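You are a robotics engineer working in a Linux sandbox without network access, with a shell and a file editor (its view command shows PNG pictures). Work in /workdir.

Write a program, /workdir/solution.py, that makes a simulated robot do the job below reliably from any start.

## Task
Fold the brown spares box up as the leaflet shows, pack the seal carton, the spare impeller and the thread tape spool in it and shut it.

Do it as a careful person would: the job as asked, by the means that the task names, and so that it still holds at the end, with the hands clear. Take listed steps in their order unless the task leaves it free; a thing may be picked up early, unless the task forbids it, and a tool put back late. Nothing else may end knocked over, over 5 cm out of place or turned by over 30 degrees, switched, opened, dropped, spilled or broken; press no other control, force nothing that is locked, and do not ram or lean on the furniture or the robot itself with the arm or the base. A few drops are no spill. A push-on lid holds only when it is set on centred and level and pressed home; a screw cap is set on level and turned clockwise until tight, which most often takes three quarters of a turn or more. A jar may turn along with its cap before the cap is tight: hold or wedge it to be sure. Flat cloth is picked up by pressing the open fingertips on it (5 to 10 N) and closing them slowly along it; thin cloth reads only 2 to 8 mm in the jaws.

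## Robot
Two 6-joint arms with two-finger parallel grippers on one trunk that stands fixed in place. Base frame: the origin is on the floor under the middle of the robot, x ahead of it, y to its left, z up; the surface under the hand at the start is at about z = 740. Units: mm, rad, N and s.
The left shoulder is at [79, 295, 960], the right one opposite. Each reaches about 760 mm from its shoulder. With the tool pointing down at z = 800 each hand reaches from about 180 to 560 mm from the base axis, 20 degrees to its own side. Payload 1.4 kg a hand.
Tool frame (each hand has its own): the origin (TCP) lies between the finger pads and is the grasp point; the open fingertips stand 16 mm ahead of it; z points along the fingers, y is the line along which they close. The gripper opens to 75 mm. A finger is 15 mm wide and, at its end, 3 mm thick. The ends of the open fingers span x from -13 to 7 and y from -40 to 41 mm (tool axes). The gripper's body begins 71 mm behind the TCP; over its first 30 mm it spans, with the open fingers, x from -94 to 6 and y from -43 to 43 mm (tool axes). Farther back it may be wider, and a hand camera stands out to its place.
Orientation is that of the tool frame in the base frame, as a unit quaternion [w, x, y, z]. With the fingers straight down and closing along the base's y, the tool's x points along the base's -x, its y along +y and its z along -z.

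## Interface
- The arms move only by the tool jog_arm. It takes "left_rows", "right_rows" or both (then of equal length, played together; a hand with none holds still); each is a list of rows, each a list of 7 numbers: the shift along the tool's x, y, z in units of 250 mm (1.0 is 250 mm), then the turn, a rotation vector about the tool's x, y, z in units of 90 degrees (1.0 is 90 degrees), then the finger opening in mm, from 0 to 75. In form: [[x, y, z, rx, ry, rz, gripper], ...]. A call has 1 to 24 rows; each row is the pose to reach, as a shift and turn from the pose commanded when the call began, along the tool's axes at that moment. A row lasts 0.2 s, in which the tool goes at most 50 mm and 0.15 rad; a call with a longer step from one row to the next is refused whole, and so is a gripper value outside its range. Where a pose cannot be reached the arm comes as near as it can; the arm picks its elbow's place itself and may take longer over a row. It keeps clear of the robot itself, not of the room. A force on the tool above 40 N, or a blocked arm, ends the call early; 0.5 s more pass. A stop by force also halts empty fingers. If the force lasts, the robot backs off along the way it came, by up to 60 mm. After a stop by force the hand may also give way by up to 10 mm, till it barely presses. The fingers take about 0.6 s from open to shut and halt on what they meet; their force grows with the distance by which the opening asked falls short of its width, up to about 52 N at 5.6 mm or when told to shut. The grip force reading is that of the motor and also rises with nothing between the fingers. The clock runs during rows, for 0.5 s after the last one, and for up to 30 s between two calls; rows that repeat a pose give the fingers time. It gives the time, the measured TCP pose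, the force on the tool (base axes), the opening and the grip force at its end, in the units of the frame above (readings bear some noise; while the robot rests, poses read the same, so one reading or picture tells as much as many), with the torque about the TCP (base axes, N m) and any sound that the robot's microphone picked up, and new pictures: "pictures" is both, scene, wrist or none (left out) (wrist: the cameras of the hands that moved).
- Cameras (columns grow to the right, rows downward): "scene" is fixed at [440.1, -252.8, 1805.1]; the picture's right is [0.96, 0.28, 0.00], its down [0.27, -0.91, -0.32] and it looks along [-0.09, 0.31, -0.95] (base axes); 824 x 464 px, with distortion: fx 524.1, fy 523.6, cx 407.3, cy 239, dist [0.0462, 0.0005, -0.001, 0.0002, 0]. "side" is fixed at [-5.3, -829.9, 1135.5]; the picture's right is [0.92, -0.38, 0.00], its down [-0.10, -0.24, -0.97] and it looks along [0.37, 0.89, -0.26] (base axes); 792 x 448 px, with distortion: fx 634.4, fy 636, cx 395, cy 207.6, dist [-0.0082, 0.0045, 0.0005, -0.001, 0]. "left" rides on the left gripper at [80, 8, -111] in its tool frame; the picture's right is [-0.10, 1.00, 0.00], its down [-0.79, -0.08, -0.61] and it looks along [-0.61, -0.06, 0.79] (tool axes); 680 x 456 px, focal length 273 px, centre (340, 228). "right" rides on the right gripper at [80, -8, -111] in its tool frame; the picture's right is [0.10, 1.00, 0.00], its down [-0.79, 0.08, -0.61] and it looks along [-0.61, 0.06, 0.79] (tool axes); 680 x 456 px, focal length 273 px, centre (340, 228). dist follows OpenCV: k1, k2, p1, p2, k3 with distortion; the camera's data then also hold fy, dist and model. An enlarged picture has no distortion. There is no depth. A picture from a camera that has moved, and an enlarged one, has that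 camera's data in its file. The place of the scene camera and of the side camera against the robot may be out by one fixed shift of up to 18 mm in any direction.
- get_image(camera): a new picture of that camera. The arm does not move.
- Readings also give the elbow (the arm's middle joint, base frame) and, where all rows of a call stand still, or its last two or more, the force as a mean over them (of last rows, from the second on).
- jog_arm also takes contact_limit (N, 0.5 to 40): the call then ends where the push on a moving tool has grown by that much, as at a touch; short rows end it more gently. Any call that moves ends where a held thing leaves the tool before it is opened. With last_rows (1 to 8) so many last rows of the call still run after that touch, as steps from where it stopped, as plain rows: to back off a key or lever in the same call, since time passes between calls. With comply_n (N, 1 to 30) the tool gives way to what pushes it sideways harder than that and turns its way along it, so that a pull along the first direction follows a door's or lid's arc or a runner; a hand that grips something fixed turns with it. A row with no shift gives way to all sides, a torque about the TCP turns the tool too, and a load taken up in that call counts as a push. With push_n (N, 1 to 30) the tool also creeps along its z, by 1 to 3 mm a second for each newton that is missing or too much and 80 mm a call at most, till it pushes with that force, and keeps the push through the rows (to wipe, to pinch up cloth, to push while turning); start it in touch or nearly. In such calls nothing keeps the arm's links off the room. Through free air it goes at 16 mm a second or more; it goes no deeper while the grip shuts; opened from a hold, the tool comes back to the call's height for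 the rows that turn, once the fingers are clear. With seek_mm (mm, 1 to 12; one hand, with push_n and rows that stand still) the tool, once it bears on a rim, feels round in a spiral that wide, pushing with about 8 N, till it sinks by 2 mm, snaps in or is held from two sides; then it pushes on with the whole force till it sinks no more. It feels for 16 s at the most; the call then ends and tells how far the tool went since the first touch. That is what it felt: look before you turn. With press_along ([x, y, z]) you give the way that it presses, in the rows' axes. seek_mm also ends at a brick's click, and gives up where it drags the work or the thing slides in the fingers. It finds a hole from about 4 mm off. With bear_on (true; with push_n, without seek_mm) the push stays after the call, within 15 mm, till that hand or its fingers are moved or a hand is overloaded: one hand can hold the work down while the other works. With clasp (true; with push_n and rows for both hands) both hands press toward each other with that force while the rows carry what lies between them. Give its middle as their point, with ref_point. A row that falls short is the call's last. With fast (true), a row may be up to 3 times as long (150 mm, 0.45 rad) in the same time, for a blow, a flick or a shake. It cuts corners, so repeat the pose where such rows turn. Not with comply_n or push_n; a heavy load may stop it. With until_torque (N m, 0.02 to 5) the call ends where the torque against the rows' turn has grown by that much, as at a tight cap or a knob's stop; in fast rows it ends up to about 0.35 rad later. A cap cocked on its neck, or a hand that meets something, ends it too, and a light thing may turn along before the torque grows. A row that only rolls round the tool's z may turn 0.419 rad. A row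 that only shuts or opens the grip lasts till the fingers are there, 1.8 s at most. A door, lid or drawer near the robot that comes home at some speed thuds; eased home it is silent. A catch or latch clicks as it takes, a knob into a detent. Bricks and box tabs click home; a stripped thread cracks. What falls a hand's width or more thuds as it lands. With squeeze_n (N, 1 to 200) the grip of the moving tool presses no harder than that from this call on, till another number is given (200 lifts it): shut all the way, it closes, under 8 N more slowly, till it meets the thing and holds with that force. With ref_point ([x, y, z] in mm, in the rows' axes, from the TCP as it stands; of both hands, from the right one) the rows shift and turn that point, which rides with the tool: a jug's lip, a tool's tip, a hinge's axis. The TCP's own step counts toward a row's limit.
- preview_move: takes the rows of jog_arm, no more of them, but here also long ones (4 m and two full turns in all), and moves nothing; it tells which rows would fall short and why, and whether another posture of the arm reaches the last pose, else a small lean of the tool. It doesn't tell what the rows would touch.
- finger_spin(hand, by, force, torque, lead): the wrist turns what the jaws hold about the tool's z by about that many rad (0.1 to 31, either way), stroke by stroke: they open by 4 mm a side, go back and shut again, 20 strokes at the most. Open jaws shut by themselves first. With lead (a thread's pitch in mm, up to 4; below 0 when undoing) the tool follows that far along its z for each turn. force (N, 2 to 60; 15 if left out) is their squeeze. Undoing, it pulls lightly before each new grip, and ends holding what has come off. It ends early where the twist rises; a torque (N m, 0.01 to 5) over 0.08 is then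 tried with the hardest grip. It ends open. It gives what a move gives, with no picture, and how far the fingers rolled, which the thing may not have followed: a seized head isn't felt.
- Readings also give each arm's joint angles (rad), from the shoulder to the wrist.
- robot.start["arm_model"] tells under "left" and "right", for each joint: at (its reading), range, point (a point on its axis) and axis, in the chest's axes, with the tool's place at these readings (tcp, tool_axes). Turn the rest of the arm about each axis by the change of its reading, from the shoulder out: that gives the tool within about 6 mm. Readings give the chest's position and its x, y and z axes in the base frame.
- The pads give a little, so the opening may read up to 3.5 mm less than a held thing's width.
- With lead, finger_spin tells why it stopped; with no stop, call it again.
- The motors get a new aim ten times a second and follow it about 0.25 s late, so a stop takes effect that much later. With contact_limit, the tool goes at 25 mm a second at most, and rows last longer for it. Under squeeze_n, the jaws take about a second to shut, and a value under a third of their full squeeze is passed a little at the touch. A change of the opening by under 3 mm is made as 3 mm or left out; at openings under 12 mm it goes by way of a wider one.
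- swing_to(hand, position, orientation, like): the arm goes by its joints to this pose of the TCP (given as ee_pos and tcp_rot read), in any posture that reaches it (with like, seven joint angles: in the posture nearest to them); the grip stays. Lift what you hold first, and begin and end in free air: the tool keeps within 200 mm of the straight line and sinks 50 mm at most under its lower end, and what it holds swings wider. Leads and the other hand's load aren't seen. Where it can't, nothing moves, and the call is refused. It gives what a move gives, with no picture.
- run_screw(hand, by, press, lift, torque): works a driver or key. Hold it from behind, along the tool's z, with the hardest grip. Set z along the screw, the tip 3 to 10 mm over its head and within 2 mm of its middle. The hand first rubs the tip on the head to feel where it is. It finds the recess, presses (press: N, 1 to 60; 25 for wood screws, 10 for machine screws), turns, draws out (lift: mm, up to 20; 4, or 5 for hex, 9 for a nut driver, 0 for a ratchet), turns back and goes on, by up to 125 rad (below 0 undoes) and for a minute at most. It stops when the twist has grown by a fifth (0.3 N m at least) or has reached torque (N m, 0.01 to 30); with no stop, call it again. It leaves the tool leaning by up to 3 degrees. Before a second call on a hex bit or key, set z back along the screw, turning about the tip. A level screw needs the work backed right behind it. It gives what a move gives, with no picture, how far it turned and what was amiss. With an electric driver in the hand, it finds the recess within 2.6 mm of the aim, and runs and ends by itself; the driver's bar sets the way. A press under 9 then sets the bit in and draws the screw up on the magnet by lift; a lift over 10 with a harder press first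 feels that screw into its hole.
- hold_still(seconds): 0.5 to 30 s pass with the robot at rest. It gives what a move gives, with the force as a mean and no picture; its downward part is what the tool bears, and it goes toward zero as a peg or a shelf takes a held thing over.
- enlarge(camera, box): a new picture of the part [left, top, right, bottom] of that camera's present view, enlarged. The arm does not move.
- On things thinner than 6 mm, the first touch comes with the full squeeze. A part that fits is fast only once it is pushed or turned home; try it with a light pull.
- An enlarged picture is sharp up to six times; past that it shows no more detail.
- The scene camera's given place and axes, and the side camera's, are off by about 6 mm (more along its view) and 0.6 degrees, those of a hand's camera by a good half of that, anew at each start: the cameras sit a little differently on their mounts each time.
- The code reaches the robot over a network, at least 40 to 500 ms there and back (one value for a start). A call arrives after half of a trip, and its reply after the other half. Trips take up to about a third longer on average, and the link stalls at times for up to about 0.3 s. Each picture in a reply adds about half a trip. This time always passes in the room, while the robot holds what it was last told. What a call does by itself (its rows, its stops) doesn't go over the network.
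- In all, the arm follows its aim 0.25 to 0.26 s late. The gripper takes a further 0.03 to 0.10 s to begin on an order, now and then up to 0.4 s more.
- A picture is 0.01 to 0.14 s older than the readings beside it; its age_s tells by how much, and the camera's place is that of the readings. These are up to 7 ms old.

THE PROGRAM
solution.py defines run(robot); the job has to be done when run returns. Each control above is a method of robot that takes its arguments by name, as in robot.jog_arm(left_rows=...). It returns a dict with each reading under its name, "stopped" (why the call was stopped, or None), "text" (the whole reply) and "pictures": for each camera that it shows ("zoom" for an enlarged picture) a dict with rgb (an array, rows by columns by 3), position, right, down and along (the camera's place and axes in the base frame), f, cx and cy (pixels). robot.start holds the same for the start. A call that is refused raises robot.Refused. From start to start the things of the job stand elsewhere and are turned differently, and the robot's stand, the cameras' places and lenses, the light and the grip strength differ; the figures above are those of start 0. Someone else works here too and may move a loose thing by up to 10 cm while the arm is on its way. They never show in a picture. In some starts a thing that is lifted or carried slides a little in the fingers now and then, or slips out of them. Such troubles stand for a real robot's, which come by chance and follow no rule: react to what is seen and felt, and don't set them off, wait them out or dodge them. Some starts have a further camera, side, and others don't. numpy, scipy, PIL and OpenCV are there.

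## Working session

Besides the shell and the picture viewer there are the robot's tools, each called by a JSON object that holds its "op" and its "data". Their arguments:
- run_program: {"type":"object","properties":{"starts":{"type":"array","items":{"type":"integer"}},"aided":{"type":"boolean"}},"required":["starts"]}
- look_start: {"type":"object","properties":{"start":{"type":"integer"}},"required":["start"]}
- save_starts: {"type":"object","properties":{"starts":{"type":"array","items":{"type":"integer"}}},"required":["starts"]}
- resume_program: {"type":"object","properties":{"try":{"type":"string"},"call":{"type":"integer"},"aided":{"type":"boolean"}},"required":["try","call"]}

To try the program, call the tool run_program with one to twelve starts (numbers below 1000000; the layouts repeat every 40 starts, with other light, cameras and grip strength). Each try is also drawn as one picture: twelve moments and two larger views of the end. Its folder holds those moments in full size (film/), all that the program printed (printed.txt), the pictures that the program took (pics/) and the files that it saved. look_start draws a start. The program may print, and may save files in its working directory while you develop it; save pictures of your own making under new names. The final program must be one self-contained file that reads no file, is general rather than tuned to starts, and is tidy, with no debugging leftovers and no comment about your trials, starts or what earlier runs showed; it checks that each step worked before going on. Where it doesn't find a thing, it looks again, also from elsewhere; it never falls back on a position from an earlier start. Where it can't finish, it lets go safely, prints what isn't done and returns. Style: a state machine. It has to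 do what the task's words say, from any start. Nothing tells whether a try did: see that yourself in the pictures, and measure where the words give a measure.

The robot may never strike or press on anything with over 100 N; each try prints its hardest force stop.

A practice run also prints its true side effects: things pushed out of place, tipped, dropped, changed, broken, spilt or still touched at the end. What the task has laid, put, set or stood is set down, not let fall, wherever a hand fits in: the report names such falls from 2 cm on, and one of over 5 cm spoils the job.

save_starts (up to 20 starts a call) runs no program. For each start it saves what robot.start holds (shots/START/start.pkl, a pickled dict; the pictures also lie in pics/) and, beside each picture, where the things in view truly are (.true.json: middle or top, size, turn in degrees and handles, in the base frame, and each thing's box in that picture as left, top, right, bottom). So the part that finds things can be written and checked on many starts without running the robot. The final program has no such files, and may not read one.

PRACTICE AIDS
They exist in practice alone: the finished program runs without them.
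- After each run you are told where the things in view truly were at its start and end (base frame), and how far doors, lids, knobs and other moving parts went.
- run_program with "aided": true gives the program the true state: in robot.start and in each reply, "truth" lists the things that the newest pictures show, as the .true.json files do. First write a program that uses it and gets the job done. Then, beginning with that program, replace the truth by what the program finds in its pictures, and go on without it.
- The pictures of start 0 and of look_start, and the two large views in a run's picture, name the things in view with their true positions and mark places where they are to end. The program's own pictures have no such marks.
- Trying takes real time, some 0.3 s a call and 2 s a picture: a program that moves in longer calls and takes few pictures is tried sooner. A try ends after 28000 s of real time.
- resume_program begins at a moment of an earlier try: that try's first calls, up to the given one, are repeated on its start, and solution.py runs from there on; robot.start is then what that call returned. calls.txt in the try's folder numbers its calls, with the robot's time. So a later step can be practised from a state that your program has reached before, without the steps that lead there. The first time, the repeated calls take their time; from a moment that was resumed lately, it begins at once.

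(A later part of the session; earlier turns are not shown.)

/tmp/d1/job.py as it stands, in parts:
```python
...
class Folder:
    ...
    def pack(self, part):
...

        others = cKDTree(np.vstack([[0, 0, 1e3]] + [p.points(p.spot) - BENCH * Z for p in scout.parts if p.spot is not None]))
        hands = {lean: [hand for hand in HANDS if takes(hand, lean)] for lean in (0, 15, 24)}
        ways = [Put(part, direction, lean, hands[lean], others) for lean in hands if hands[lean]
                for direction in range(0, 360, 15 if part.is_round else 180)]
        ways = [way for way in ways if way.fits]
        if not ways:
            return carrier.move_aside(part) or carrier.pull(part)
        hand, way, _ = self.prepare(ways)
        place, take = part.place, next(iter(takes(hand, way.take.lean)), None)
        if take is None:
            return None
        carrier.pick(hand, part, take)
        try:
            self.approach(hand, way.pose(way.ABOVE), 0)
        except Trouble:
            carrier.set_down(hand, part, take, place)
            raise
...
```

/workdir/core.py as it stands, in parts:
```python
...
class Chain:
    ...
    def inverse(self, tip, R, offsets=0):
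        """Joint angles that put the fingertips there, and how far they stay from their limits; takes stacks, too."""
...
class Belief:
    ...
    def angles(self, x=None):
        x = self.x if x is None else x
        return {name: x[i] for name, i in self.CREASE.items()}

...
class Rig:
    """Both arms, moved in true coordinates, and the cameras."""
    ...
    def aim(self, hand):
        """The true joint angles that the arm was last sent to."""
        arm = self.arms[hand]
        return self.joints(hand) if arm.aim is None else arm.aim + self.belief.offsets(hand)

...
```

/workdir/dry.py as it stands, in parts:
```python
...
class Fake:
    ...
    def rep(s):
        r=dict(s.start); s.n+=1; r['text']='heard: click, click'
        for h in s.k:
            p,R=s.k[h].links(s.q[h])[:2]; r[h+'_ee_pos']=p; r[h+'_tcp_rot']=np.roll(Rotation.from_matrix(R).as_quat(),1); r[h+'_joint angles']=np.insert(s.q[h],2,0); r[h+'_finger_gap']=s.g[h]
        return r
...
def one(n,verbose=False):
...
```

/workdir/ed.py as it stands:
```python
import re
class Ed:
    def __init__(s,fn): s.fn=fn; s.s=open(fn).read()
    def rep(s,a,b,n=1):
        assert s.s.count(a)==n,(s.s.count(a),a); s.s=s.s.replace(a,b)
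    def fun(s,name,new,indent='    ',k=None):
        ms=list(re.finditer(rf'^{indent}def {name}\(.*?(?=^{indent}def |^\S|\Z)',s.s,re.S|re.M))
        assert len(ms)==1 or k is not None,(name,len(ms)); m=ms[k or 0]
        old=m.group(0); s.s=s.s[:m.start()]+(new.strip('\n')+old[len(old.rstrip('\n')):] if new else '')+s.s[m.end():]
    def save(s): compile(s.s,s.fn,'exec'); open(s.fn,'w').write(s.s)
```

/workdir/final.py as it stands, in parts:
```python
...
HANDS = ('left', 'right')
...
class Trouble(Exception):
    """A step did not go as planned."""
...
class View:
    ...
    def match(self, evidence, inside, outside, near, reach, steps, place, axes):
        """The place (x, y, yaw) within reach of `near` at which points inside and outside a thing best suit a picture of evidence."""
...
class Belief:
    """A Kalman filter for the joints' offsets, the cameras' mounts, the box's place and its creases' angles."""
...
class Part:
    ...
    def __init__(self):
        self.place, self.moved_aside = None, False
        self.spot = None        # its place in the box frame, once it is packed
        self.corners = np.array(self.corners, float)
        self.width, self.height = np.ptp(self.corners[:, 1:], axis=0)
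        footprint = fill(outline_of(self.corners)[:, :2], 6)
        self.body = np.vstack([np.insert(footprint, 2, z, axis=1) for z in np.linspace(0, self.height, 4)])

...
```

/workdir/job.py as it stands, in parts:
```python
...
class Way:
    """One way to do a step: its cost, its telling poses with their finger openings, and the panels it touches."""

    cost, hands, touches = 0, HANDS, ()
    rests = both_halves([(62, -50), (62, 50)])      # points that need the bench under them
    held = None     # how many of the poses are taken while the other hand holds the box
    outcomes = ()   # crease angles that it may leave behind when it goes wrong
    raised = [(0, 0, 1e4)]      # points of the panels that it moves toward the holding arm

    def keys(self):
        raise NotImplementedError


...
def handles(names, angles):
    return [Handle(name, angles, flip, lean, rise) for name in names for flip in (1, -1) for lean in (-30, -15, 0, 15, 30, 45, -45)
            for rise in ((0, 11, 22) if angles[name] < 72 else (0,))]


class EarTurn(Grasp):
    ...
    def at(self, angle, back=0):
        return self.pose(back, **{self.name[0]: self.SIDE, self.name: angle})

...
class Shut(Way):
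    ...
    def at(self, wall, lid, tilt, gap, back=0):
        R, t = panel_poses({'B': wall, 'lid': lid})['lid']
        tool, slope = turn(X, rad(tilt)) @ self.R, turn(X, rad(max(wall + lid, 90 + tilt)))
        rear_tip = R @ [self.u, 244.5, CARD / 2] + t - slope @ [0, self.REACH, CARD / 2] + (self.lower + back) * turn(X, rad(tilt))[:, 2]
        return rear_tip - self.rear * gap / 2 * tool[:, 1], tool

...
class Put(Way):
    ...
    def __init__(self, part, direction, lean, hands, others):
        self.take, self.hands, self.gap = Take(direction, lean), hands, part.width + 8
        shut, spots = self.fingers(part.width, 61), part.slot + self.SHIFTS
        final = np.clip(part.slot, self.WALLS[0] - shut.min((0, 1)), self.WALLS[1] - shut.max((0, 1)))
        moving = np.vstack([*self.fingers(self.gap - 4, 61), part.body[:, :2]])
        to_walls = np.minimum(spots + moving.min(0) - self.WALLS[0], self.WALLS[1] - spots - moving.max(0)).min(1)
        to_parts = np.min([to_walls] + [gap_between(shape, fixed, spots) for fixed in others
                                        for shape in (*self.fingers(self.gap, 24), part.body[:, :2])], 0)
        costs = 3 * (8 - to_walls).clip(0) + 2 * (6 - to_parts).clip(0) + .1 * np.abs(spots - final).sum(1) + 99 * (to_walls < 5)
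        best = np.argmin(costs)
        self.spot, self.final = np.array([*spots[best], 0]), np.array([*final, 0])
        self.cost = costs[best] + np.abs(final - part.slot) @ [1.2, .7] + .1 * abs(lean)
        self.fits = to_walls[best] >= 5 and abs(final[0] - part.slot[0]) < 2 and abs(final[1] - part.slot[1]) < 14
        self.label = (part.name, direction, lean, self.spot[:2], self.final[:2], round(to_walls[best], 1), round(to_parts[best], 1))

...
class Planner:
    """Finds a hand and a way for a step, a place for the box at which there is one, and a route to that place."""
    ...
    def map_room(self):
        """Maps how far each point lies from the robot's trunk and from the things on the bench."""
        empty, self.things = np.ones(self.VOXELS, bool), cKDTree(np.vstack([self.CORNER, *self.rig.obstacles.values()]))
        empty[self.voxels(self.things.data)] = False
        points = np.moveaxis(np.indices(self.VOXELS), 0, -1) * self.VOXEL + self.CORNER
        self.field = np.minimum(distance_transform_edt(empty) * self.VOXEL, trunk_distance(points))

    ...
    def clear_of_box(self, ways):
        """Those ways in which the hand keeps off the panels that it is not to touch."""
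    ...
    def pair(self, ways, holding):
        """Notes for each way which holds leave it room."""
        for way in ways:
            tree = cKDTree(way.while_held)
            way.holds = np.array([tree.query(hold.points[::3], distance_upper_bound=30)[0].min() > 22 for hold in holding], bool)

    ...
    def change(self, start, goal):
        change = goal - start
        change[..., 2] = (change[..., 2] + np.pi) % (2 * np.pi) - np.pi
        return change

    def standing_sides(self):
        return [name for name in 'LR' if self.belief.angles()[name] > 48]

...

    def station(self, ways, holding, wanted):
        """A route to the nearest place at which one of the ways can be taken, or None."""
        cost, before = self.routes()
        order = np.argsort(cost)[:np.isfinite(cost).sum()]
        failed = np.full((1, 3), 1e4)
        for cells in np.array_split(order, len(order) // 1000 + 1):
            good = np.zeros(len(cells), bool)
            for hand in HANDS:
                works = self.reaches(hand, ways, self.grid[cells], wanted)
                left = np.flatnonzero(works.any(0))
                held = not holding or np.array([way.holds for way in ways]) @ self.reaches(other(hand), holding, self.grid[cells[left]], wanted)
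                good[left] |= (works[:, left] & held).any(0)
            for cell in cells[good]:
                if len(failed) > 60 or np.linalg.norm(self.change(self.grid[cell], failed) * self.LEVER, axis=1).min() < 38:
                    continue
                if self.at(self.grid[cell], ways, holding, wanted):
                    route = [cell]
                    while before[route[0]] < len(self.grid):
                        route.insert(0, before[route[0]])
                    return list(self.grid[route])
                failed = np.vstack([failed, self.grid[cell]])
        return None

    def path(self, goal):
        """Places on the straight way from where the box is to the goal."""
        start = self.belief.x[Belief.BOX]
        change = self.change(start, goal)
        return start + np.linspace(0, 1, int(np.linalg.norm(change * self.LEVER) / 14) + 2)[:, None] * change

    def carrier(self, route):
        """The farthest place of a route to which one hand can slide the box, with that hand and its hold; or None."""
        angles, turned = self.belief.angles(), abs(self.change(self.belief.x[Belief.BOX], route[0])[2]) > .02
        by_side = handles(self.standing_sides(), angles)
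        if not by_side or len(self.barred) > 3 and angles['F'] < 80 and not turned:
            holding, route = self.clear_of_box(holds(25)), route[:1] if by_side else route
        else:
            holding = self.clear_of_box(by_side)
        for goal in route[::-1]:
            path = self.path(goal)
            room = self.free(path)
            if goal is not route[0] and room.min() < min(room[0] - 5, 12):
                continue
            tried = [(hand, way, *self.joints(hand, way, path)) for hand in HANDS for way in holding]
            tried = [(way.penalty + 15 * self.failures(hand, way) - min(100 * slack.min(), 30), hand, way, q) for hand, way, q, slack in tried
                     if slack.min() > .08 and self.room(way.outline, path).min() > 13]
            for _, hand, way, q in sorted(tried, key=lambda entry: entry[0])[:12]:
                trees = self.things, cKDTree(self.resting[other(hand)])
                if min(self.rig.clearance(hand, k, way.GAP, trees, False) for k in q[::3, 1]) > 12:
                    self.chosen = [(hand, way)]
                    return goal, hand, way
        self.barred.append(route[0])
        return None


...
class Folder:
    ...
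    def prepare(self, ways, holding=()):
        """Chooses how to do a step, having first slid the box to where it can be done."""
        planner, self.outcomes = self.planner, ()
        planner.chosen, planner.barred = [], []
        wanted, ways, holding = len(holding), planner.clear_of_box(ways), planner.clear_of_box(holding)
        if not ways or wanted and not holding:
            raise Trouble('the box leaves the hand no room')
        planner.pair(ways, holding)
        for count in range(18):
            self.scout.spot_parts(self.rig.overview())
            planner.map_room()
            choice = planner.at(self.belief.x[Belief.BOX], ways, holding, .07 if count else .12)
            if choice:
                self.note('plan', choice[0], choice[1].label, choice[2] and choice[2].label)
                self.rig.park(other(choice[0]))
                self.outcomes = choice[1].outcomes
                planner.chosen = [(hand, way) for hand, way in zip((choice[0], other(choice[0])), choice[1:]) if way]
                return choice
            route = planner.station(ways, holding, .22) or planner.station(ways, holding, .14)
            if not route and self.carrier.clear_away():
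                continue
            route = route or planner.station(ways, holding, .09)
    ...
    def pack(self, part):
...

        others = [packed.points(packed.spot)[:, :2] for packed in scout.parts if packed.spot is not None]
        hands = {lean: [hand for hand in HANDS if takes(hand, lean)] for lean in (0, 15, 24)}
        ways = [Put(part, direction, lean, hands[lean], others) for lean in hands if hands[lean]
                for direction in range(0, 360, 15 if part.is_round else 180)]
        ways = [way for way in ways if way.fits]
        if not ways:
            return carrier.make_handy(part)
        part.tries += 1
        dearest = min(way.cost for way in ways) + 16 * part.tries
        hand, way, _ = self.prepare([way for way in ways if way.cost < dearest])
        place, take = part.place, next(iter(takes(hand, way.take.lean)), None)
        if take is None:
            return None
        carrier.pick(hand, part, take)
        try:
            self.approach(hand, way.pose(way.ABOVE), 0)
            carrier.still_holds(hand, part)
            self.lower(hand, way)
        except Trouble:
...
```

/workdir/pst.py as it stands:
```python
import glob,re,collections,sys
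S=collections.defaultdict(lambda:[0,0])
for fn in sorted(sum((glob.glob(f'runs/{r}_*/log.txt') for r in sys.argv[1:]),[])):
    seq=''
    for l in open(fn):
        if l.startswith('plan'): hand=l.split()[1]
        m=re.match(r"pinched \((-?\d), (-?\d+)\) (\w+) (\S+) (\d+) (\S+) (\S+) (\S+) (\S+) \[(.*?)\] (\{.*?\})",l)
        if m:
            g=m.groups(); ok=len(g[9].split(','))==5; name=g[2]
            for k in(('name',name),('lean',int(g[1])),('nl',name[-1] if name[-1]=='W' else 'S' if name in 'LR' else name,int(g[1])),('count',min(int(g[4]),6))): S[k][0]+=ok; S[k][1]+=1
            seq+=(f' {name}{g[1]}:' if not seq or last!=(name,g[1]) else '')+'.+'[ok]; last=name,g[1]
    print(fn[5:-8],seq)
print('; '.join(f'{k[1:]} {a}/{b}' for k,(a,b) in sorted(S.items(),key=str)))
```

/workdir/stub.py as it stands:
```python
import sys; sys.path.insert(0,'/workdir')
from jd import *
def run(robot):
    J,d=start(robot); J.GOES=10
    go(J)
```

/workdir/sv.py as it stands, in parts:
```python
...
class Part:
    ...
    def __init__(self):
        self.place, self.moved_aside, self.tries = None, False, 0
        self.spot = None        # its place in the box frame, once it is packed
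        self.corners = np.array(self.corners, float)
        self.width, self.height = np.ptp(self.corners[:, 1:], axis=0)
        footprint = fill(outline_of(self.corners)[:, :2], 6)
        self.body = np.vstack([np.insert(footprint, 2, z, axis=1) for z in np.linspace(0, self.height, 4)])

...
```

```bash
cd /workdir && sed -n '/^class Across/,/^class Grasp/p' job.py | head -64; sed -n '/    def lift_inner_wall/,/    def turn_ear/p' job.py; cat dry.py | head -60; nproc
```

```text
class Across(Way):
    """The jaws across the crease of a panel that lies flat: x runs outward from the crease, w up."""

    SCOOP = -25     # the tilt with which the outer finger gets under a lifted edge

    def __init__(self, name, side, lean, along=0):
        _, point, out, _ = PANELS[name]
        self.name, self.width, self.out = name, FLAT_WIDTH[name], np.array([*out, 0.])
        self.axis = np.cross(self.out, Z)
        self.origin = np.array([*point, 6 * abs(sin(lean))]) + along * self.axis
        self.R = upright(side * self.axis, lean)
        self.outer = np.sign(self.R[:, 1] @ self.out)
        self.cost, self.touches = 0.3 * abs(lean), (name,)
        self.rests = Way.rests + [(self.origin + x * self.out + s * self.axis)[:2] for x in (0, self.width + 8) for s in (-40, 40)]
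        self.outcomes = [{name: angle} for angle in (0, 20, 42, 65, 88)]
        self.label = (name, side, lean, along)

    def pose(self, x, w, tilt, y=0):
        """The point that lies y outward of the middle between the tips is at (x, w); the hand tilts inward."""
        R = turn(self.axis, rad(tilt)) @ self.R
        return self.origin + x * self.out + w * Z - y * self.outer * R[:, 1], R

    def polar(self, radius, angle):
        """The shut fingers lie along the panel."""
        return self.pose(radius * cos(angle), CARD / 2 + radius * sin(angle), angle - 90)

    def scoop_keys(self):
        return [(self.pose(self.width + 14, 40, self.SCOOP, 16), 32), (self.pose(self.width - 8, 6, self.SCOOP, 16), 32)]


class Pinch(Across):
    """The inner finger holds the crease down while the outer one takes the edge up."""

    TILT = 44

    def keys(self):
        return [(self.pose(20, 30, -4), 75), (self.pose(20, 0, -4), 75), (self.pose(0, 3, Pinch.TILT, -26), 52),
                (self.pose(5, 45, 5, -37), 75)]


class Swing(Across):
    """The fingers take the lifted edge by its faces and turn it past upright."""

    FULL, FLAP, PART = 149, 124, 104

    def __init__(self, name, side, lean, top):
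        super().__init__(name, side, lean)
        self.top, self.cost = top, self.cost + 22 * (top == self.PART)
        self.label += (top,)

    def viewing(self):
        return self.pose(-25, 85, 15)

    def keys(self):
        return [*self.scoop_keys(), *[(self.polar(self.width - 14, angle), 3) for angle in between(90, self.top, 35)],
                (self.polar(self.width + 15, 80), 40), (self.viewing(), 75)]


class Stand(Swing):
    """A pinch and then a swing."""

    def keys(self):
        return Pinch.keys(self) + super().keys()

    def lift_inner_wall(self):
        hand, way, _ = self.prepare([Pinch('I', side, lean) for side in (1, -1) for lean in (-12, 0, 12, 25, 35)])
        self.lift_edge(hand, way)

    def turn_an_ear(self, names):
        angles = self.belief.angles()
        spots = [150, 205] + ([-85, -150] if angles['I'] < 5 else [100])
        hand, way, hold = self.prepare([EarTurn(name, angles, flip, lean) for name in names for flip in (1, -1)
                                        for lean in (-12, 0, 12)], holds(*spots))
        self.rig.park(hand)
        self.hold(other(hand), hold)
        self.turn_ear(hand, way)
        self.let_go(other(hand), hold)

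    def turn_ear(self, hand, way):
"""python dry.py layout [v]: whole job with a fake robot (no vision, no physics)"""
import sys,pickle,json,runpy,os,io,contextlib,glob,time
from jd import *
class Fake:
    class Refused(Exception): pass
    def __init__(s,n):
        s.start=pickle.load(open(f'/workdir/shots/{n}/start.pkl','rb')); s.start['stopped']=None; s.T={}
        for fn in glob.glob(f'/workdir/shots/{n}/pics/*.true.json'): s.T.update({t['name']:t for t in json.load(open(fn))['things']})
        s.k={h:Chain(s.start,h) for h in HANDS}; s.q={h:s.k[h].q0.copy() for h in s.k}; s.cmd={h:s.k[h].links(s.q[h])[:2] for h in s.k}; s.g={h:75 for h in s.k}; s.n=0; s.least=8; s.sq=200
    def rep(s):
        r=dict(s.start); s.n+=1; r['text']='heard: click, click'
        for h in s.k:
            p,R=s.k[h].links(s.q[h])[:2]; r[h+'_ee_pos']=p; r[h+'_tcp_rot']=np.roll(Rotation.from_matrix(R).as_quat(),1); r[h+'_joint angles']=np.insert(s.q[h],2,0); r[h+'_finger_gap']=s.g[h]
        return r
    def jog_arm(s,**k):
        for h in s.k:
            p0,R0=s.cmd[h]; prev=np.zeros(7)
            for r in k.get(h+'_rows',[]):
                r=np.array(r)
                assert np.linalg.norm(r[:3]-prev[:3])*250<50 and np.linalg.norm(log_rot(exp_rot(r[3:6]*np.pi/2)@exp_rot(prev[3:6]*np.pi/2).T))<.15, ('step',h,r-prev)
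                prev=r; s.cmd[h]=p,R=(p0+R0@r[:3]*250,R0@exp_rot(r[3:6]*np.pi/2)); q=s.k[h].solve(p+16*R[:,2],R,-.03)
                if q is None: raise Trouble(f'FAKE reach {h} {p}')
                s.q[h]=q; s.sq=k.get('squeeze_n',getattr(s,'sq',200)) if 1 else 0; s.g[h]=max(r[6],s.least)+12*(s.__dict__['sq']<9.5)
        return s.rep()
    def __getattr__(s,n): return lambda **k: s.rep()
def patch(F,n):
    Rig.glance=Rig.overview=lambda *a:None; Belief.explain=lambda *a:1; Folder.has_card=lambda *a:True; Rig.settle=Rig.touch_down=Scout.sight=lambda *a:None
    def survey(s):
        r=s.rig; b=F.T['brown spares box']; r.belief.x[Belief.BOX]=[*b['centre'][:2],rad(b['yaw'])]
        v=r.view(F.start['pictures']['scene'],'scene')
        for h in HANDS: r.park(h)
        s.map_bench(v); e,L=pickle.load(open('/workdir/state/env.pkl','rb'))[n]; s.bench[:,0]=e,e+620
        for p in s.parts: t=F.T[p.name]; s.put_down(p,np.array([*t['centre'][:2],rad(t['yaw']-90)]))
        for h in HANDS: list(islice(s.box_views(h),1)) or print('no viewpoint',h); r.park(h)
    Scout.survey=survey
    def spot(s,view):
        for p in s.parts:
            if p.spot is not None: p.place=np.zeros(3)
            if p.place is None and hasattr(p,'pulled'): s.put_down(p,p.pulled); del p.pulled
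        return s.parts
    Scout.spot_parts=spot
    pick,rel,pull=getattr(Carrier,'_o',None) or (Carrier.pick,Carrier.release,Carrier.pull); Carrier._o=pick,rel,pull
    def p2(s,h,part,take): F.least=np.ptp(part.corners@heading(take.direction+90)); pick(s,h,part,take)
    def r2(s,*a): F.least=8; rel(s,*a)
    def u2(s,part): part.pulled=part.place+80*unit([*(60,-300)-part.place[:2],0]); pull(s,part)
    Carrier.pick,Carrier.release,Carrier.pull=p2,r2,u2
def one(n,verbose=False):
    F=Fake(n); patch(F,n); f=io.StringIO(); t=time.time(); log=[]
    J,d=start(F,aided=False); J.GOES=8
    def note(*a,**k):
        if a[0]=='plan': log.append(a[2][0].split()[-1][:4]+'.'+a[1][0])
        if a[0]=='slide': log.append(f'>{"S" if a[2][0]=="hold" else ""}({a[3][0]:.0f},{a[3][1]:.0f},{a[4]%360:.0f})')
        if a[0] in('aside',' pulled'): log.append(a[0].strip().upper())
        print(*a)
    Folder.note=Carrier.note=staticmethod(note); STOP[0]=lambda J:J.state is State.RECOVER
    with contextlib.redirect_stdout(sys.stdout if verbose else f): go(J)
    return f"{n} {' '.join(log)} {[l for l in f.getvalue().splitlines() if l.startswith(('While','Not','no '))]} {F.n}c {time.time()-t:.0f}s"
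if __name__=='__main__':
    if 'v' in sys.argv: print(one(int(sys.argv[1]),True))
    else:
2
```

```bash
cd /workdir && cat > e1.py <<'EOF'
from ed import Ed
e=Ed('job.py')
e.rep('''    cost, hands, touches = 0, HANDS, ()
''','''    cost, hands, touches = 0, HANDS, ()
    grade = 0       # a way of a higher grade is less sure, and is taken only if no place near by allows a lower one
''')
e.rep('''        self.cost, self.touches = 0.3 * abs(lean), (name,)
''','''        self.cost, self.touches, self.grade = 0.3 * abs(lean), (name,), int(abs(lean) > 20) + int(abs(lean) > 30)
''')
e.rep('''        part.tries += 1
        dearest = min(way.cost for way in ways) + 16 * part.tries
        hand, way, _ = self.prepare([way for way in ways if way.cost < dearest])
''','''        hand, way, _ = self.prepare(ways)
''')
e.rep('''        self.fits = to_walls[best] >= 5 and''','''        self.grade = min(int(self.cost / 20), 2)
        self.fits = to_walls[best] >= 5 and''')
e.rep('''    def path(self, goal):
''','''    def surest(self, ways, holding):
        """The ways up to the lowest grade for which a place is near enough."""
        for grade in sorted({way.grade for way in ways})[:-1]:
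            surer = [way for way in ways if way.grade <= grade]
            if self.station(surer, holding, .16, 420):
                return surer
        return ways

    def path(self, goal):
''')
e.rep('''    def station(self, ways, holding, wanted):
''','''    def station(self, ways, holding, wanted, farthest=np.inf):
''')
e.rep("order = np.argsort(cost)[:np.isfinite(cost).sum()]","order = np.argsort(cost)[:(cost < farthest).sum()]")
e.rep('''            planner.map_room()
            choice = planner.at(self.belief.x[Belief.BOX], ways, holding, .07 if count else .12)
''','''            planner.map_room()
            ways = planner.surest(all_ways, holding) if count % 6 == 0 else ways
            choice = planner.at(self.belief.x[Belief.BOX], ways, holding, .07 if count else .12)
''')
e.rep('''        wanted, ways, holding = len(holding), planner.clear_of_box(ways), planner.clear_of_box(holding)
        if not ways or wanted and not holding:
            raise Trouble('the box leaves the hand no room')
        planner.pair(ways, holding)
''','''        wanted, all_ways, holding = len(holding), planner.clear_of_box(ways), planner.clear_of_box(holding)
        if not all_ways or wanted and not holding:
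            raise Trouble('the box leaves the hand no room')
        planner.pair(all_ways, holding)
''')
e.save()
e=Ed('sv.py')
e.rep("self.place, self.moved_aside, self.tries = None, False, 0","self.place, self.moved_aside = None, False")
e.save()
EOF
python e1.py; grep -n "^class Roll" -A16 job.py | grep -n "super\|cost\|lean"; grep -n "Roll(" job.py; sed -i 's/Rig.settle=Rig.touch_down=Scout.sight=lambda \*a:None/Rig.settle=Rig.touch_down=Scout.sight=lambda *a:None; Folder.lower=lambda s,h,w:s.rig.move(h,s.leg(w.pose(60)),s.leg(w.pose(5)))/; s/log.append(a\[2\]\[0\].split()\[-1\]\[:4\]+.\..+a\[1\]\[0\])/log.append(a[2][0].split()[-1][:4]+"."+a[1][0]+str(a[2][2] if len(a[2])>2 else ""))/' dry.py; tail -5 dry.py; (time python dry.py 0 8 23 28 35 2>&1) 2>&1 | cut -c1-900
```

```text
11:299-    def __init__(self, side, lean):
12:300-        super().__init__('F', side, lean)
13:301-        self.inner = Across('I', side, lean)
289:class Roll(Across):
1103:        hand, way, hold = self.prepare([Roll(side, lean) for side in (1, -1) for lean in (0, 10)], holds(100, 150))
    if 'v' in sys.argv: print(one(int(sys.argv[1]),True))
    else:
        from multiprocessing import Pool
        with Pool(2,maxtasksperchild=1) as p:
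            for l in p.imap(one,map(int,sys.argv[1:])): print(l,flush=True)
0 >S(320,280,149) L.l-12 >(320,480,159) L.l12 >(360,140,129) >(380,120,109) >(380,100,79) R.l12 >(380,160,49) RB.l0 >(400,200,29) LB.l0 I.l12 LF.r-12 >(280,140,359) RF.r0 >(380,160,49) >(380,160,119) >(340,200,149) F.l10 >(420,240,149) LW.r12 >(380,280,179) >(300,260,229) RW.l12 >(300,260,219) flap.r25 >(300,120,249) RW.r0 >(400,100,219) shut.r25 impe.l0 cart.r24 ASIDE spoo.r15 shut.r25 ['While shutting the lid: a wing does not go in.'] 437c 38s
8 R.l-12 >(280,400,338) >(340,520,288) R.l12 ASIDE ASIDE ASIDE >(280,360,348) >(360,0,38) >(420,-120,98) L.r12 >(400,-60,18) RB.l0 >(340,100,8) LB.l0 I.l12 LF.r12 >(320,80,8) RF.r0 >(320,80,18) F.r10 >(320,100,8) flap.l-12 >(400,-80,28) RW.l12 >(500,-100,98) LW.r0 >(360,20,28) >(360,120,28) RW.l35 >(360,40,348) shut.l25 impe.r24 cart.r0 spoo.r24 shut.l25 [] 451c 37s
23 >S(440,280,334) L.l12 >(420,340,304) L.l12 >(400,340,304) R.l12 >(400,340,324) LB.l0 >(400,340,334) RB.l0 I.l12 >(360,220,24) LF.r-12 >(340,100,354) RF.r0 >(380,160,314) >(380,300,204) F.l0 >(380,320,184) flap.l12 >(440,260,144) LW.r12 >(540,280,104) RW.l0 >(420,280,44) RW.l35 >(420,280,34) shut.l25 ASIDE >(360,180,34) impe.r24 cart.r15 spoo.l24 >(400,200,24) shut.l25 [] 443c 33s
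28 >S(480,40,191) R.l25 >(400,20,221) >(400,0,231) L.l12 >(420,200,141) >(420,260,111) R.l12 >(420,260,31) RB.l0 LB.l12 I.l12 >(420,180,31) LF.r-12 >(400,80,341) RF.r0 >(400,20,11) F.r10 >(420,20,11) flap.l0 >(420,0,31) RW.l0 >(600,-40,51) LW.l12 >(500,20,41) >(400,160,11) RW.l35 shut.l25 PULLED ASIDE impe.r24 cart.r24 ASIDE >(400,80,11) spoo.r24 >(400,40,341) shut.l25 [] 462c 34s
35 L.l12 >(480,280,69) L.l12 >(480,280,79) R.l12 >(380,280,39) RB.l0 >(380,300,19) LB.l0 I.l12 >(400,200,29) LF.r-12 >(420,200,119) RF.l0 >(340,280,169) F.l10 >(340,320,179) flap.l12 >(480,400,129) LW.l12 >(540,400,109) RW.l0 >(420,320,39) RW.l35 shut.l25 ASIDE >(400,160,39) impe.r24 cart.l0 ASIDE >(380,100,39) spoo.r24 >(380,260,39) shut.l25 [] 435c 33s

real	1m43.582s
user	2m34.834s
sys	0m16.688s
```

```bash
cd /workdir
(python dry.py $(seq 0 39) > d1.txt 2>&1 &); sed -n '/^class WallGrasp/,/^class Hold/p' job.py; sed -n '/^class Roll/,/^class Take/p' job.py; sed -n '/    def raise_wall/,/    def grasp_wall/p' job.py
```

```text
class WallGrasp(Way):
    """The fingers take the finished front wall by its faces."""

    GAP, touches = 36, ('F', 'T', 'I', 'LF', 'RF')

    def __init__(self, u, flip, lean):
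        self.tip, self.R, self.cost = np.array([u, -63, 38.]), upright(flip * X, lean), 0.2 * abs(lean)
        self.label = ('wall', u, flip, lean)

    def pose(self, back=0):
        return self.tip - back * self.R[:, 2], self.R

    def keys(self):
        return [(self.pose(45), self.GAP), (self.pose(), self.GAP)]


def wall_grasps():
    return [WallGrasp(flip * u, flip, lean) for flip in (1, -1) for u in (0, 45) for lean in (-15, 0, 18, 33, 44)]


class Shut(Way):
    """The jaws straddle the lid's far crease. The rear finger pushes the lid over, the front one bends the flap inward."""

    # the angles of the back wall and of the lid, the hand's tilt toward the front, the opening
    RAISE = np.array([(88, 0, -35, 75), (90, 12, -40, 75)])
    CLOSE = np.array([(90, 12, -40, 75), (90, 12, -40, 56), (90, 12, -31, 46), (90, 12, -21, 34), (90, 13, -19, 32), (90, 44, 12, 32),
                      (89, 74, 40, 32), (90, 74, 25, 44), (90, 76, 5, 58), (90, 93, 0, 60)], float)
    REACH, touches, held = 31, ('lid', 'flap', 'LW', 'RW', 'F', 'T', 'I', 'LF', 'RF'), 4
    SHUT = dict(B=88, lid=94, flap=86)
    outcomes = [dict(B=wall, lid=lid, flap=72) for wall, lid in ((22, 0), (50, 0), (55, 20), (60, 45), (84, 62), (87, 80))] + [SHUT]

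    def __init__(self, angles, side, lean, u):
        self.start, self.u, self.cost = (angles['B'], angles['lid'], -35, 75), u, 0.3 * abs(lean) + 0.1 * abs(u)
        self.R, self.lower = upright(side * X, lean), 6 * abs(sin(lean))
        self.rear = np.sign(self.R[1, 1])
        self.raised = panel_points({**angles, 'B': 90, 'lid': 12}, self.touches[:4])
        slack = np.clip(.85 * angles['lid'] - 3, 0, 42) * np.array([-1, 1, 0, 0])       # a lid that is bent already keeps the wall back
        self.RAISE, self.CLOSE = self.RAISE + slack, self.CLOSE + slack * (np.arange(len(self.CLOSE)) < 5)[:, None]
        self.CLOSE[5, 1:3] += np.clip(angles['lid'] - 26, 0, 22)
        self.label = ('shut', side, lean, u)

    def at(self, wall, lid, tilt, gap, back=0):
        R, t = panel_poses({'B': wall, 'lid': lid})['lid']
        tool, slope = turn(X, rad(tilt)) @ self.R, turn(X, rad(max(wall + lid, 90 + tilt)))
        rear_tip = R @ [self.u, 244.5, CARD / 2] + t - slope @ [0, self.REACH, CARD / 2] + (self.lower + back) * turn(X, rad(tilt))[:, 2]
        return rear_tip - self.rear * gap / 2 * tool[:, 1], tool

    def push(self, wall, lid, tilt, gap):
        """The force that turns the lid, and that which keeps the jaws from riding up over the crease."""
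        return 1.2 * turn(X, rad(wall + lid))[:, 2] - np.interp(gap, [34, 46], [2.5, 0]) * turn(X, rad(tilt))[:, 2]

    def keys(self):
        return [(self.at(*self.start, 70), 75), *[(self.at(*k), k[3]) for k in (self.start, *self.CLOSE[[0, 4, 5, 6, 9]])],
                (self.at(*self.CLOSE[-1], 60), 75)]


class PressShut(Shut):
    """The flap is in; the lid only has to go down."""

    def keys(self):
        return [(self.at(*self.CLOSE[-2], 50), 75), (self.at(*self.CLOSE[-1]), 60)]


class Hold(Way):
class Roll(Across):
    """The front wall: it is raised by its inner wall, its top crease is broken, and its inner wall is rolled over."""

    # the wall's angle, that of both top creases together, the push inward and downward
    RISE = np.array([(0, 65, 0, 0), (15, 58, 5, 1), (35, 45, 5, 2.5), (60, 30, 4, 3), (86, 15, 2.5, 4)])
    # the outer fingertip's height, the hand's tilt, the opening, the push inward and downward
    TUCK = np.array([(48, -40, 75, 3.5, 0), (48, -40, 50, 3, .5), (47, -20, 48, 2, 2), (43, 0, 46, 1, 3), (29, 0, 40, 0, 3.5), (9, 0, 36, 0, 3)])
    RAISED, FLAT, LOW, TOP, AGAIN = 48, 10, 22, 100, (85, 37)      # angles of the wall and of its top while the top crease is broken
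    LOCKED = dict(F=89.6, T=81, I=98.4)

    def __init__(self, side, lean):
        super().__init__('F', side, lean)
        self.inner = Across('I', side, lean)
        self.touches = 'F', 'T', 'I', 'LF', 'RF'
        self.outcomes = [dict(zip('FTI', angles)) for angles in (
            (0, 0, 20), (25, 2, 22), (50, 2, 22), (22, 52, 20), (18, 75, 32), (50, 55, 25), (55, 60, 55))] + [self.LOCKED]

    def by_inner_wall(self, wall, bend, radius):
        """The jaws hold the inner wall, their tips so far from its crease."""
        return self.pose(*(55 * ray(wall) + 6.9 * ray(wall + min(bend / 2, 10)) + radius * ray(wall + bend) + [0, 1.5]), wall + bend - 90)

    def deep(self, wall, top, back=0):
        """The jaws hold the inner wall and the wall's top as one; their tips lie just short of the top crease."""
        return self.pose(*(55 * ray(wall) + (back + 1) * ray(wall + top) + [0, 1.5]), wall + top - 90)

    def behind(self, wall, off=0, back=0):
        """The jaws are wide open, the outer finger lies behind the wall's top."""
        tilt = np.interp(wall, [40, 80], [-25, self.TUCK[0, 1]])
        top = 55.5 * ray(wall) + 1.5 * ray(wall - 90) + [off, 1.5]
        return self.pose(*(top - np.interp(wall, [25, 60], [6, 9]) * ray(max(wall, 90 + tilt)) + back * ray(90 + tilt)), tilt, 37.5)

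    def astride(self, height, tilt, gap):
        """The outer finger keeps the wall upright, the inner one bears on the inner wall."""
        return self.pose(2.5 + tilt / 40, height, tilt, gap / 2)

    def keys(self):
        return ([*self.inner.scoop_keys(), (self.by_inner_wall(*self.RISE[-1, :2], 38), 3), (self.deep(self.RAISED, self.FLAT, 80), 75),
                 (self.deep(self.LOW, self.TOP), 3), (self.deep(*self.AGAIN), 3), (self.behind(30, 10, 60), 75), (self.behind(30), 75)]
                + [(self.astride(*k[:3]), k[2]) for k in self.TUCK[[0, 3]]] + [(self.astride(w, 0, 40), 40) for w in (7, 80)])


class Take:
    def raise_wall(self, hand, way):
        rig, radius, inward = self.rig, self.scoop(hand, way.inner), self.belief.box()[0] @ Y
        if not self.has_card(hand):
            raise Trouble('the inner wall is not between the fingers')
        rig.move(hand, *[self.leg(way.by_inner_wall(*k[:2], radius), force=k[2] * inward - k[3] * Z) for k in filled_in(way.RISE, 5)])
        self.note(' rise', hand=hand, truth=True)
        extra = self.insist(hand, way.by_inner_wall(*way.RISE[-1, :2], radius), Y)
        rig.dwell(7)
        self.note(' risen', extra, hand=hand, truth=True)
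        rig.move(hand, dict(force=0 * Z, rows=3), *[self.leg(way.by_inner_wall(wall, 20, radius)) for wall in between(85, way.RAISED, 6)])
        rig.move(hand, dict(grip=30, rows=4), self.leg(way.by_inner_wall(way.RAISED, 20, 72), step=12),
                 self.leg(way.deep(way.RAISED, way.FLAT, 80), grip=75, rows=3))
        self.belief.expect(1.5, T=2)
        self.measure(hand, 5, F=way.RAISED, I=26)

    def break_top(self, hand, way):
        """With the jaws nearly in line with the wall, their depth does not hang on how the creases stand."""
        rig, wall, Rb = self.rig, np.clip(self.belief.angles()['F'], 45, 58), self.belief.box()[0]
        self.approach(hand, way.deep(wall, way.FLAT, 80), 75)
        pose, deeper = way.deep(wall, way.FLAT), 0
        for count in range(4):      # the closing jaws may ride up on the bent inner wall
            rig.move(hand, dict(grip=30 if count else 75, rows=3), self.leg(way.deep(wall, way.FLAT, -deeper), step=10))
            rig.settle(hand)
            rig.move(hand, dict(grip=4, rows=8), dict(rows=2), dict(grip=0), dict(rows=2))
            short = -self.miss(hand, pose) @ pose[1][:, 2]
            self.note(' deep', deeper, short, self.miss(hand, pose), hand=hand, truth=True)
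            if -1 < short < 1.5:
                break
            deeper = np.clip(deeper + .6 * (short - .3), -3, 4)

        def legs(*path):
            return [self.leg(way.deep(w, t), force=outward * Rb @ (sin(w) * way.out - cos(w) * Z) - down * Z)
                    for w, t, outward, down in filled_in(path, 10)]

        broken, steep = (way.LOW, way.TOP, 6, 0), (*way.AGAIN, -3, 3)
        rig.move(hand, *legs((wall, way.FLAT, 2, 0), ((wall + way.LOW) / 2, 55, 6, 0), broken))
        if np.linalg.norm(self.miss(hand, way.deep(way.LOW, way.TOP))) > 25:
            raise Trouble('the top of the front wall does not bend')
        rig.dwell(10)
        self.note(' top', hand=hand, truth=True)
        rig.move(hand, *legs(broken, (60, 60, -3, 1.5), steep))     # a push on a wall that leans far out would tip the box
        extra = self.insist(hand, way.deep(*way.AGAIN), Y)
        rig.dwell(9)
        self.note(' again', extra, hand=hand, truth=True)
        rig.move(hand, *legs(steep, (way.RAISED, 55, 0, 0)), dict(grip=36, rows=4), self.leg(way.deep(way.RAISED, 60, 80)),
                 dict(grip=75, rows=2))
        self.measure(hand, 5, F=way.RAISED, T=52, I=15)

    def tuck(self, hand, way):
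        """Rolls the inner wall over and squeezes it against the front wall until its tabs click into their slots."""
        rig, self.rig.clicks = self.rig, 0
        self.approach(hand, way.behind(self.belief.angles()['F'], 10, 60), 75)
        wall, inward = self.belief.angles()['F'], self.belief.box()[0] @ Y
        rig.move(hand, self.leg(way.behind(wall, 10), step=10))
        rig.settle(hand, 2)
        rig.move(hand, self.leg(way.behind(wall), step=4), *[
            self.leg(way.behind(a), force=min(1 + (a - wall) / 10, way.TUCK[0, 3]) * inward) for a in between(wall, 90, 5)])
        stiff = 1 + self.insist(hand, way.behind(90), Y) / way.TUCK[0, 3]
        self.note(' up', stiff, self.miss(hand, way.behind(90)), hand=hand, truth=True)
        for stage in zip(way.TUCK, way.TUCK[1:]):
            rig.move(hand, *[self.leg(way.astride(*k[:3]), grip=k[2], force=stiff * (k[3] * inward - k[4] * Z)) for k in filled_in(stage, 6)])
        self.note(' roll', self.miss(hand, way.astride(*way.TUCK[-1, :3])), hand=hand, truth=True)
        self.clamp(hand, way)

    def clamp(self, hand, way):
        """Squeezes the inner wall over its slots. The jaws then take a light hold; pressed down, they slip and drag the tabs in."""
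        rig = self.rig
        rig.move(hand, self.leg(way.astride(9, 0, 12), grip=12, force=0 * Z, rows=10), dict(rows=2))
        self.note(' clamp', hand=hand, truth=True)
        for squeeze in (12, 18):
            if rig.clicks:
                break
            rig.move(hand, dict(grip=15, rows=3), self.leg(way.astride(16, 0, 12), rows=3), squeeze_n=200)
            rig.move(hand, dict(grip=0, rows=7), squeeze_n=squeeze)
            for push in (16, 22, 26, 29, 32):
                if not rig.clicks:
                    rig.move(hand, dict(force=-push * Z), dict(rows=4))
            self.note(' drag', squeeze, rig.arms[hand].force[2], hand=hand, truth=True)
            rig.move(hand, dict(force=0 * Z))
        rig.move(hand, self.leg(way.pose(-3.5, 12, 0), grip=40 if rig.clicks else 75, rows=5), self.leg(way.pose(-3.5, 80, 0), step=10),
                 dict(grip=75, rows=2), squeeze_n=200)
        self.measure(hand, 1 if rig.clicks else 8, way.outcomes[-5:], **way.LOCKED)

    def roll(self):
        hand, way, hold = self.prepare([Roll(side, lean) for side in (1, -1) for lean in (0, 10)], holds(100, 150))
        self.rig.park(hand)
        self.hold(other(hand), hold)
        if self.belief.angles()['T'] < 35 and self.belief.angles()['F'] < 12:
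            self.raise_wall(hand, way)
        if self.belief.angles()['T'] < 35 and self.belief.angles()['F'] > 12:
            self.break_top(hand, way)
        if self.belief.angles()['T'] > 35 and self.belief.angles()['F'] < 75:
            self.tuck(hand, way)
        if self.belief.angles()['F'] > 75 and not self.rig.clicks:
            self.approach(hand, way.pose(-3.5, 80, 0), 75)
            self.rig.move(hand, self.leg(way.pose(-3.5, 9, 0), grip=36, step=10))
            self.clamp(hand, way)
        self.let_go(other(hand), hold)

    def grasp_wall(self, hand, way):
```

```bash
cd /workdir && sleep 570; wc -l d1.txt
```

```text
34 d1.txt
```

```bash
cd /workdir && while pgrep -f dry.py >/dev/null; do sleep 5; done; python - <<'EOF'
import re
for l in open('d1.txt'):
    w=l.split(); pin=[x for x in w if re.match(r'(L|R|I|LW|RW|flap)\.',x)]
    hi=[x for x in pin[:-1] if re.search(r'(25|35)$',x)]
    print(w[0],l.count('>'),'sl',l.count('ASIDE'),'as',' '.join(hi),l[l.index('['):].strip()[:90],end=' | ')
EOF
```

```text
0 17 sl 1 as flap.r25 ['While shutting the lid: a wing does not go in.'] 437c 37s | 1 15 sl 0 as  [] 439c 32s | 2 16 sl 0 as flap.l25 [] 437c 34s | 3 15 sl 0 as  [] 426c 31s | 4 15 sl 0 as L.l25 [] 427c 32s | 5 16 sl 0 as  [] 439c 36s | 6 14 sl 0 as  [] 413c 30s | 7 17 sl 0 as L.l35 flap.l25 [] 439c 34s | 8 15 sl 3 as  [] 451c 36s | 9 8 sl 1 as L.r25 flap.l25 [] 407c 26s | 10 12 sl 0 as  [] 403c 30s | 11 14 sl 0 as  [] 418c 31s | 12 18 sl 0 as  [] 438c 38s | 13 15 sl 0 as  [] 427c 44s | 14 15 sl 1 as  [] 434c 32s | 15 27 sl 0 as flap.l25 ['While raising the back wall: there is no place at which the hands reach the box.'] 386c  | 16 14 sl 1 as  [] 436c 34s | 17 4 sl 0 as L.l35 ['While turning the front ears in: the left hand cannot reach [508.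  40. 742.].'] 115c 12s | 18 16 sl 0 as  [] 428c 34s | 19 15 sl 1 as  [] 448c 33s | 20 18 sl 0 as  [] 443c 33s | 21 12 sl 0 as  [] 405c 27s | 22 16 sl 1 as  [] 428c 32s | 23 16 sl 1 as  [] 443c 32s | 24 16 sl 0 as  [] 428c 36s | 25 17 sl 0 as  [] 437c 37s | 26 15 sl 0 as  [] 421c 33s | 27 13 sl 0 as  [] 405c 29s | 28 16 sl 2 as R.l25 [] 462c 34s | 29 18 sl 1 as R.l35 [] 455c 40s | 30 18 sl 1 as R.l25 [] 457c 36s | 31 15 sl 1 as L.l25 [] 444c 35s | 32 12 sl 1 as  [] 420c 30s | 33 17 sl 0 as  [] 431c 36s | 34 14 sl 0 as  [] 418c 33s | 35 14 sl 2 as  [] 435c 33s | 36 11 sl 0 as L.l25 ['While rolling the front wall over the ears: the top of the front wall does not bend.'] 2 | 37 15 sl 0 as  [] 432c 33s | 38 15 sl 1 as  [] 446c 35s | 39 16 sl 1 as  [] 448c 36s | 
```

```bash
cd /workdir && grep "^15 \|^17 \|^36 " d1.txt | cut -c1-800; python dry.py 17 v 2>&1 | tail -8 | cut -c1-200; sed -n '/^class EarTurn/,/^class WallGrasp/p;/    def turn_ear/,/    def raise_wall/p' job.py
```

```text
15 L.l0 >(380,40,44) R.l12 >(400,60,64) L.l12 >(400,120,44) RB.l0 >(400,100,14) LB.l0 I.l12 LF.r0 >(380,60,354) RF.r0 >(380,60,24) F.r10 RW.l0 >(540,60,54) LW.l0 >(540,60,44) flap.l25 >(400,200,34) RW.l35 >(380,220,14) >(380,220,14) >(380,220,14) >(380,220,14) >(380,220,14) >(380,220,14) >(380,220,14) >(380,220,14) >(380,220,14) >(380,220,14) >(380,220,14) >(380,220,14) >(380,220,14) >(380,220,14) >(380,220,14) >(380,220,14) >(380,220,14) >(380,220,14) ['While raising the back wall: there is no place at which the hands reach the box.'] 386c 39s
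17 >S(480,160,6) L.l35 >(460,180,56) L.l12 >(460,180,66) R.l12 >(440,180,26) RB.l0 LB.l0 I.l12 ['While turning the front ears in: the left hand cannot reach [508.  40. 742.].'] 115c 12s
36 >S(520,160,36) L.l25 >(480,160,56) L.l12 >(480,160,76) R.l12 >(460,160,36) RB.l0 >(460,180,26) LB.l0 >(460,200,16) I.l12 >(440,160,16) LF.r-12 >(520,140,106) >(520,140,116) RF.l12 >(460,260,166) >(460,260,176) F.l10 ['While rolling the front wall over the ears: the top of the front wall does not bend.'] 212c 20s
 seen {'LB': '88+-3.0', 'L': '87+-3.0'} fit 1.00
== BACK_EARS call 110 t=0 box (440,180,26)
== FRONT_EARS call 110 t=0 box (440,180,26)
plan left ('I', 1, 12, 0) None
While turning the front ears in: the left hand cannot reach [508.  40. 742.].
== RECOVER call 115 t=0 box (440,180,26)
halted
17 >S(480,160,6) L.l35 >(460,180,56) L.l12 >(460,180,66) R.l12 >(440,180,26) RB.l0 LB.l0 I.l12 [] 115c 13s
class EarTurn(Grasp):
    """The jaws come down already turned a little; shutting them brings the ear there."""

    SIDE, FIRST, TOP = 87, 22, 148

    def __init__(self, name, angles, flip, lean):
        super().__init__(name, angles, flip, lean)
        outward = np.sign(self.point[1]) * Y
        if self.R[:, 0] @ outward > 0:      # the fingers' slanted edges face the side and may not come down on it
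            self.point, self.hands = self.point + 6 * outward, HANDS * bool(self.R[:, 2] @ outward < .01)

    def at(self, angle, back=0):
        return self.pose(back, **{self.name[0]: self.SIDE, self.name: angle})

    def start(self):
        return min(self.angles[self.name] + self.FIRST, max(self.angles[self.name], 45))

    def first(self, back=0):
        return self.pose(back, **{self.name: self.start()})

    def keys(self):
        return [(self.first(40), 62), (self.first(), 62), (self.at(60), 3), (self.at(90), 3), (self.at(120), 3), (self.at(self.TOP), 3), (self.at(80, 40), 24)]


class Lift(Grasp):
    """A wing serves as the handle by which the lid and the back wall come off the bench."""

    TOP = 60

    def __init__(self, name, angles, flip, lean):
        super().__init__(name, angles, flip, lean)
        self.touches, self.outcomes = (name,), [{'B': angle} for angle in (0, 22, 45)]

    def keys(self):
        return super().keys() + [(self.pose(B=self.TOP), 3), (self.pose(40, B=springs_back_to(self.TOP)), self.GAP)]


class WallGrasp(Way):
    def turn_ear(self, hand, way):
        rig, side = self.rig, way.name[0]
        self.approach(hand, way.first(40), 62)
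        way.angles = self.belief.angles()
        start, rest = way.start(), springs_back_to(way.TOP)
        rig.move(hand, self.leg(way.first(), step=10), dict(grip=0, rows=7))
        rig.move(hand, self.leg(way.at(start), rows=2), *[self.leg(way.at(a)) for a in between(start, way.TOP, 5)])
        self.rig.dwell(12)
        self.note(' turned', hand=hand, truth=True)
        blocked = np.linalg.norm(self.miss(hand, way.at(way.TOP))) > 6
        rig.move(hand, *[self.leg(way.at(a)) for a in between(way.TOP, rest, 5)])
        rig.move(hand, dict(grip=24, rows=4), self.leg(way.at(rest, 40)), dict(grip=75, rows=2))
        self.measure(hand, 3, **{way.name: rest - 15 * blocked, side: way.SIDE})
        if blocked:
            self.planner.note_failure()

    def raise_wall(self, hand, way):
```

```bash
cd /workdir && cat > e1.py <<'EOF'
from ed import Ed
e=Ed('job.py')
e.rep('''            choice = planner.at(self.belief.x[Belief.BOX], ways, holding, .07 if count else .12)
''','''            here, margins = self.belief.x[Belief.BOX], (.07, .14, .22) if count else (.12,)
            choice = next(filter(None, (planner.at(here, ways, holding, margin) for margin in margins)), None)
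''')
e.rep('''        angles, turned = self.belief.angles(), abs(self.change(self.belief.x[Belief.BOX], route[0])[2]) > .02
        by_side = handles(self.standing_sides(), angles)
        if not by_side or len(self.barred) > 3 and angles['F'] < 80 and not turned:
''','''        angles, changes = self.belief.angles(), self.change(self.belief.x[Belief.BOX], np.array(route)) * self.LEVER
        by_side = handles(self.standing_sides(), angles)
        if np.linalg.norm(changes[-1]) < 3:
            holding = []
        elif not by_side or len(self.barred) > 3 and angles['F'] < 80 and abs(changes[0, 2]) < 3:
''')
e.save()
EOF
python e1.py; cat > t1.py <<'EOF'
import dry,core
from core import *
np.set_printoptions(precision=2,suppress=True)
o=Rig.solve
def s(self,hand,tip,R,margin=.03):
    q=o(self,hand,tip,R,margin)
    if q is None and margin<0:
        c=self.arms[hand].chain; import sys; print(c.inverse(tip,R),self.aim(hand),c.low,c.high,file=sys.stderr); import traceback; print([f.lineno for f in traceback.extract_stack() if 'job' in f.filename],file=sys.stderr)
    return q
Rig.solve=s
print(dry.one(17))
EOF
python t1.py | tail -1 | cut -c1-50; sed -n '/    def inverse/,/    def torques/p' core.py
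```

```text
17 >S(480,160,6) L.l35 >(460,180,56) L.l12 >(460,1
    def inverse(self, tip, R, offsets=0):
        """Joint angles that put the fingertips there, and how far they stay from their limits; takes stacks, too."""
        x, z = R[..., 0], R[..., 2]
        wrist = tip - R @ self.hand_length - self.foot
        heading = np.arctan2(wrist[..., 1], wrist[..., 0])
        ahead = np.stack([np.cos(heading), np.sin(heading), 0 * heading], -1)
        normal = np.cross(Z, ahead)
        pitch = np.arctan2((z * ahead).sum(-1), z[..., 2]) % (2 * np.pi)
        fifth = np.cross(normal, z)
        roll = np.arctan2((x * np.cross(z, fifth)).sum(-1), (x * fifth).sum(-1))
        end = wrist[..., 2] + 1j * (wrist * ahead).sum(-1) - self.shoulder - self.wrist_length * np.exp(1j * pitch)
        upper, fore = abs(self.upper), abs(self.fore)
        cosine = (abs(end) ** 2 - upper ** 2 - fore ** 2) / (2 * upper * fore)
        elbow = np.arccos(np.clip(cosine, -1, 1)) - np.angle(self.fore / self.upper)
        lift = np.angle(end / (self.upper + self.fore * np.exp(1j * elbow)))
        side = np.arcsin(np.clip((z * normal).sum(-1), -1, 1))
        q = np.stack([self.sign * heading, lift, elbow, pitch - lift - elbow,
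                      np.pi / 2 - self.sign * side, self.sign * roll], -1)
        room = np.minimum(q - offsets - self.low, self.high - q + offsets) * [1.5, 1.5, 1.5, 1.5, 1.5, 2.5]
        return q, np.minimum(room.min(-1), 2 * (0.995 - abs(cosine)))

    def solve(self, tip, R, margin=0.0, offsets=0):
        q, room = self.inverse(tip, R, offsets)
        return q if room > margin else None

    def torques(self, q, force, at):(array([0.54, 1.49, 0.24, 1.38, 1.8 , 0.98]), np.float64(-0.023310667174996302)) [0.53 1.38 0.46 1.26 1.79 0.97] [-2.58 -1.54  0.03 -1.54  0.03 -2.06] [3.02 2.06 3.05 1.54 3.11 2.06]
[1308, 1343, 994, 978, 911]
```

```bash
cd /workdir && python dry.py 15 32 | cut -c1-60,330-700 && cp stub.py solution.py
```

```text
15 L.l0 >(380,40,44) R.l12 >(400,60,64) L.l12 >(400,120,44) 6s
32 >S(340,140,207) L.l12 ASIDE >(280,80,247) >(280,20,307) >
```

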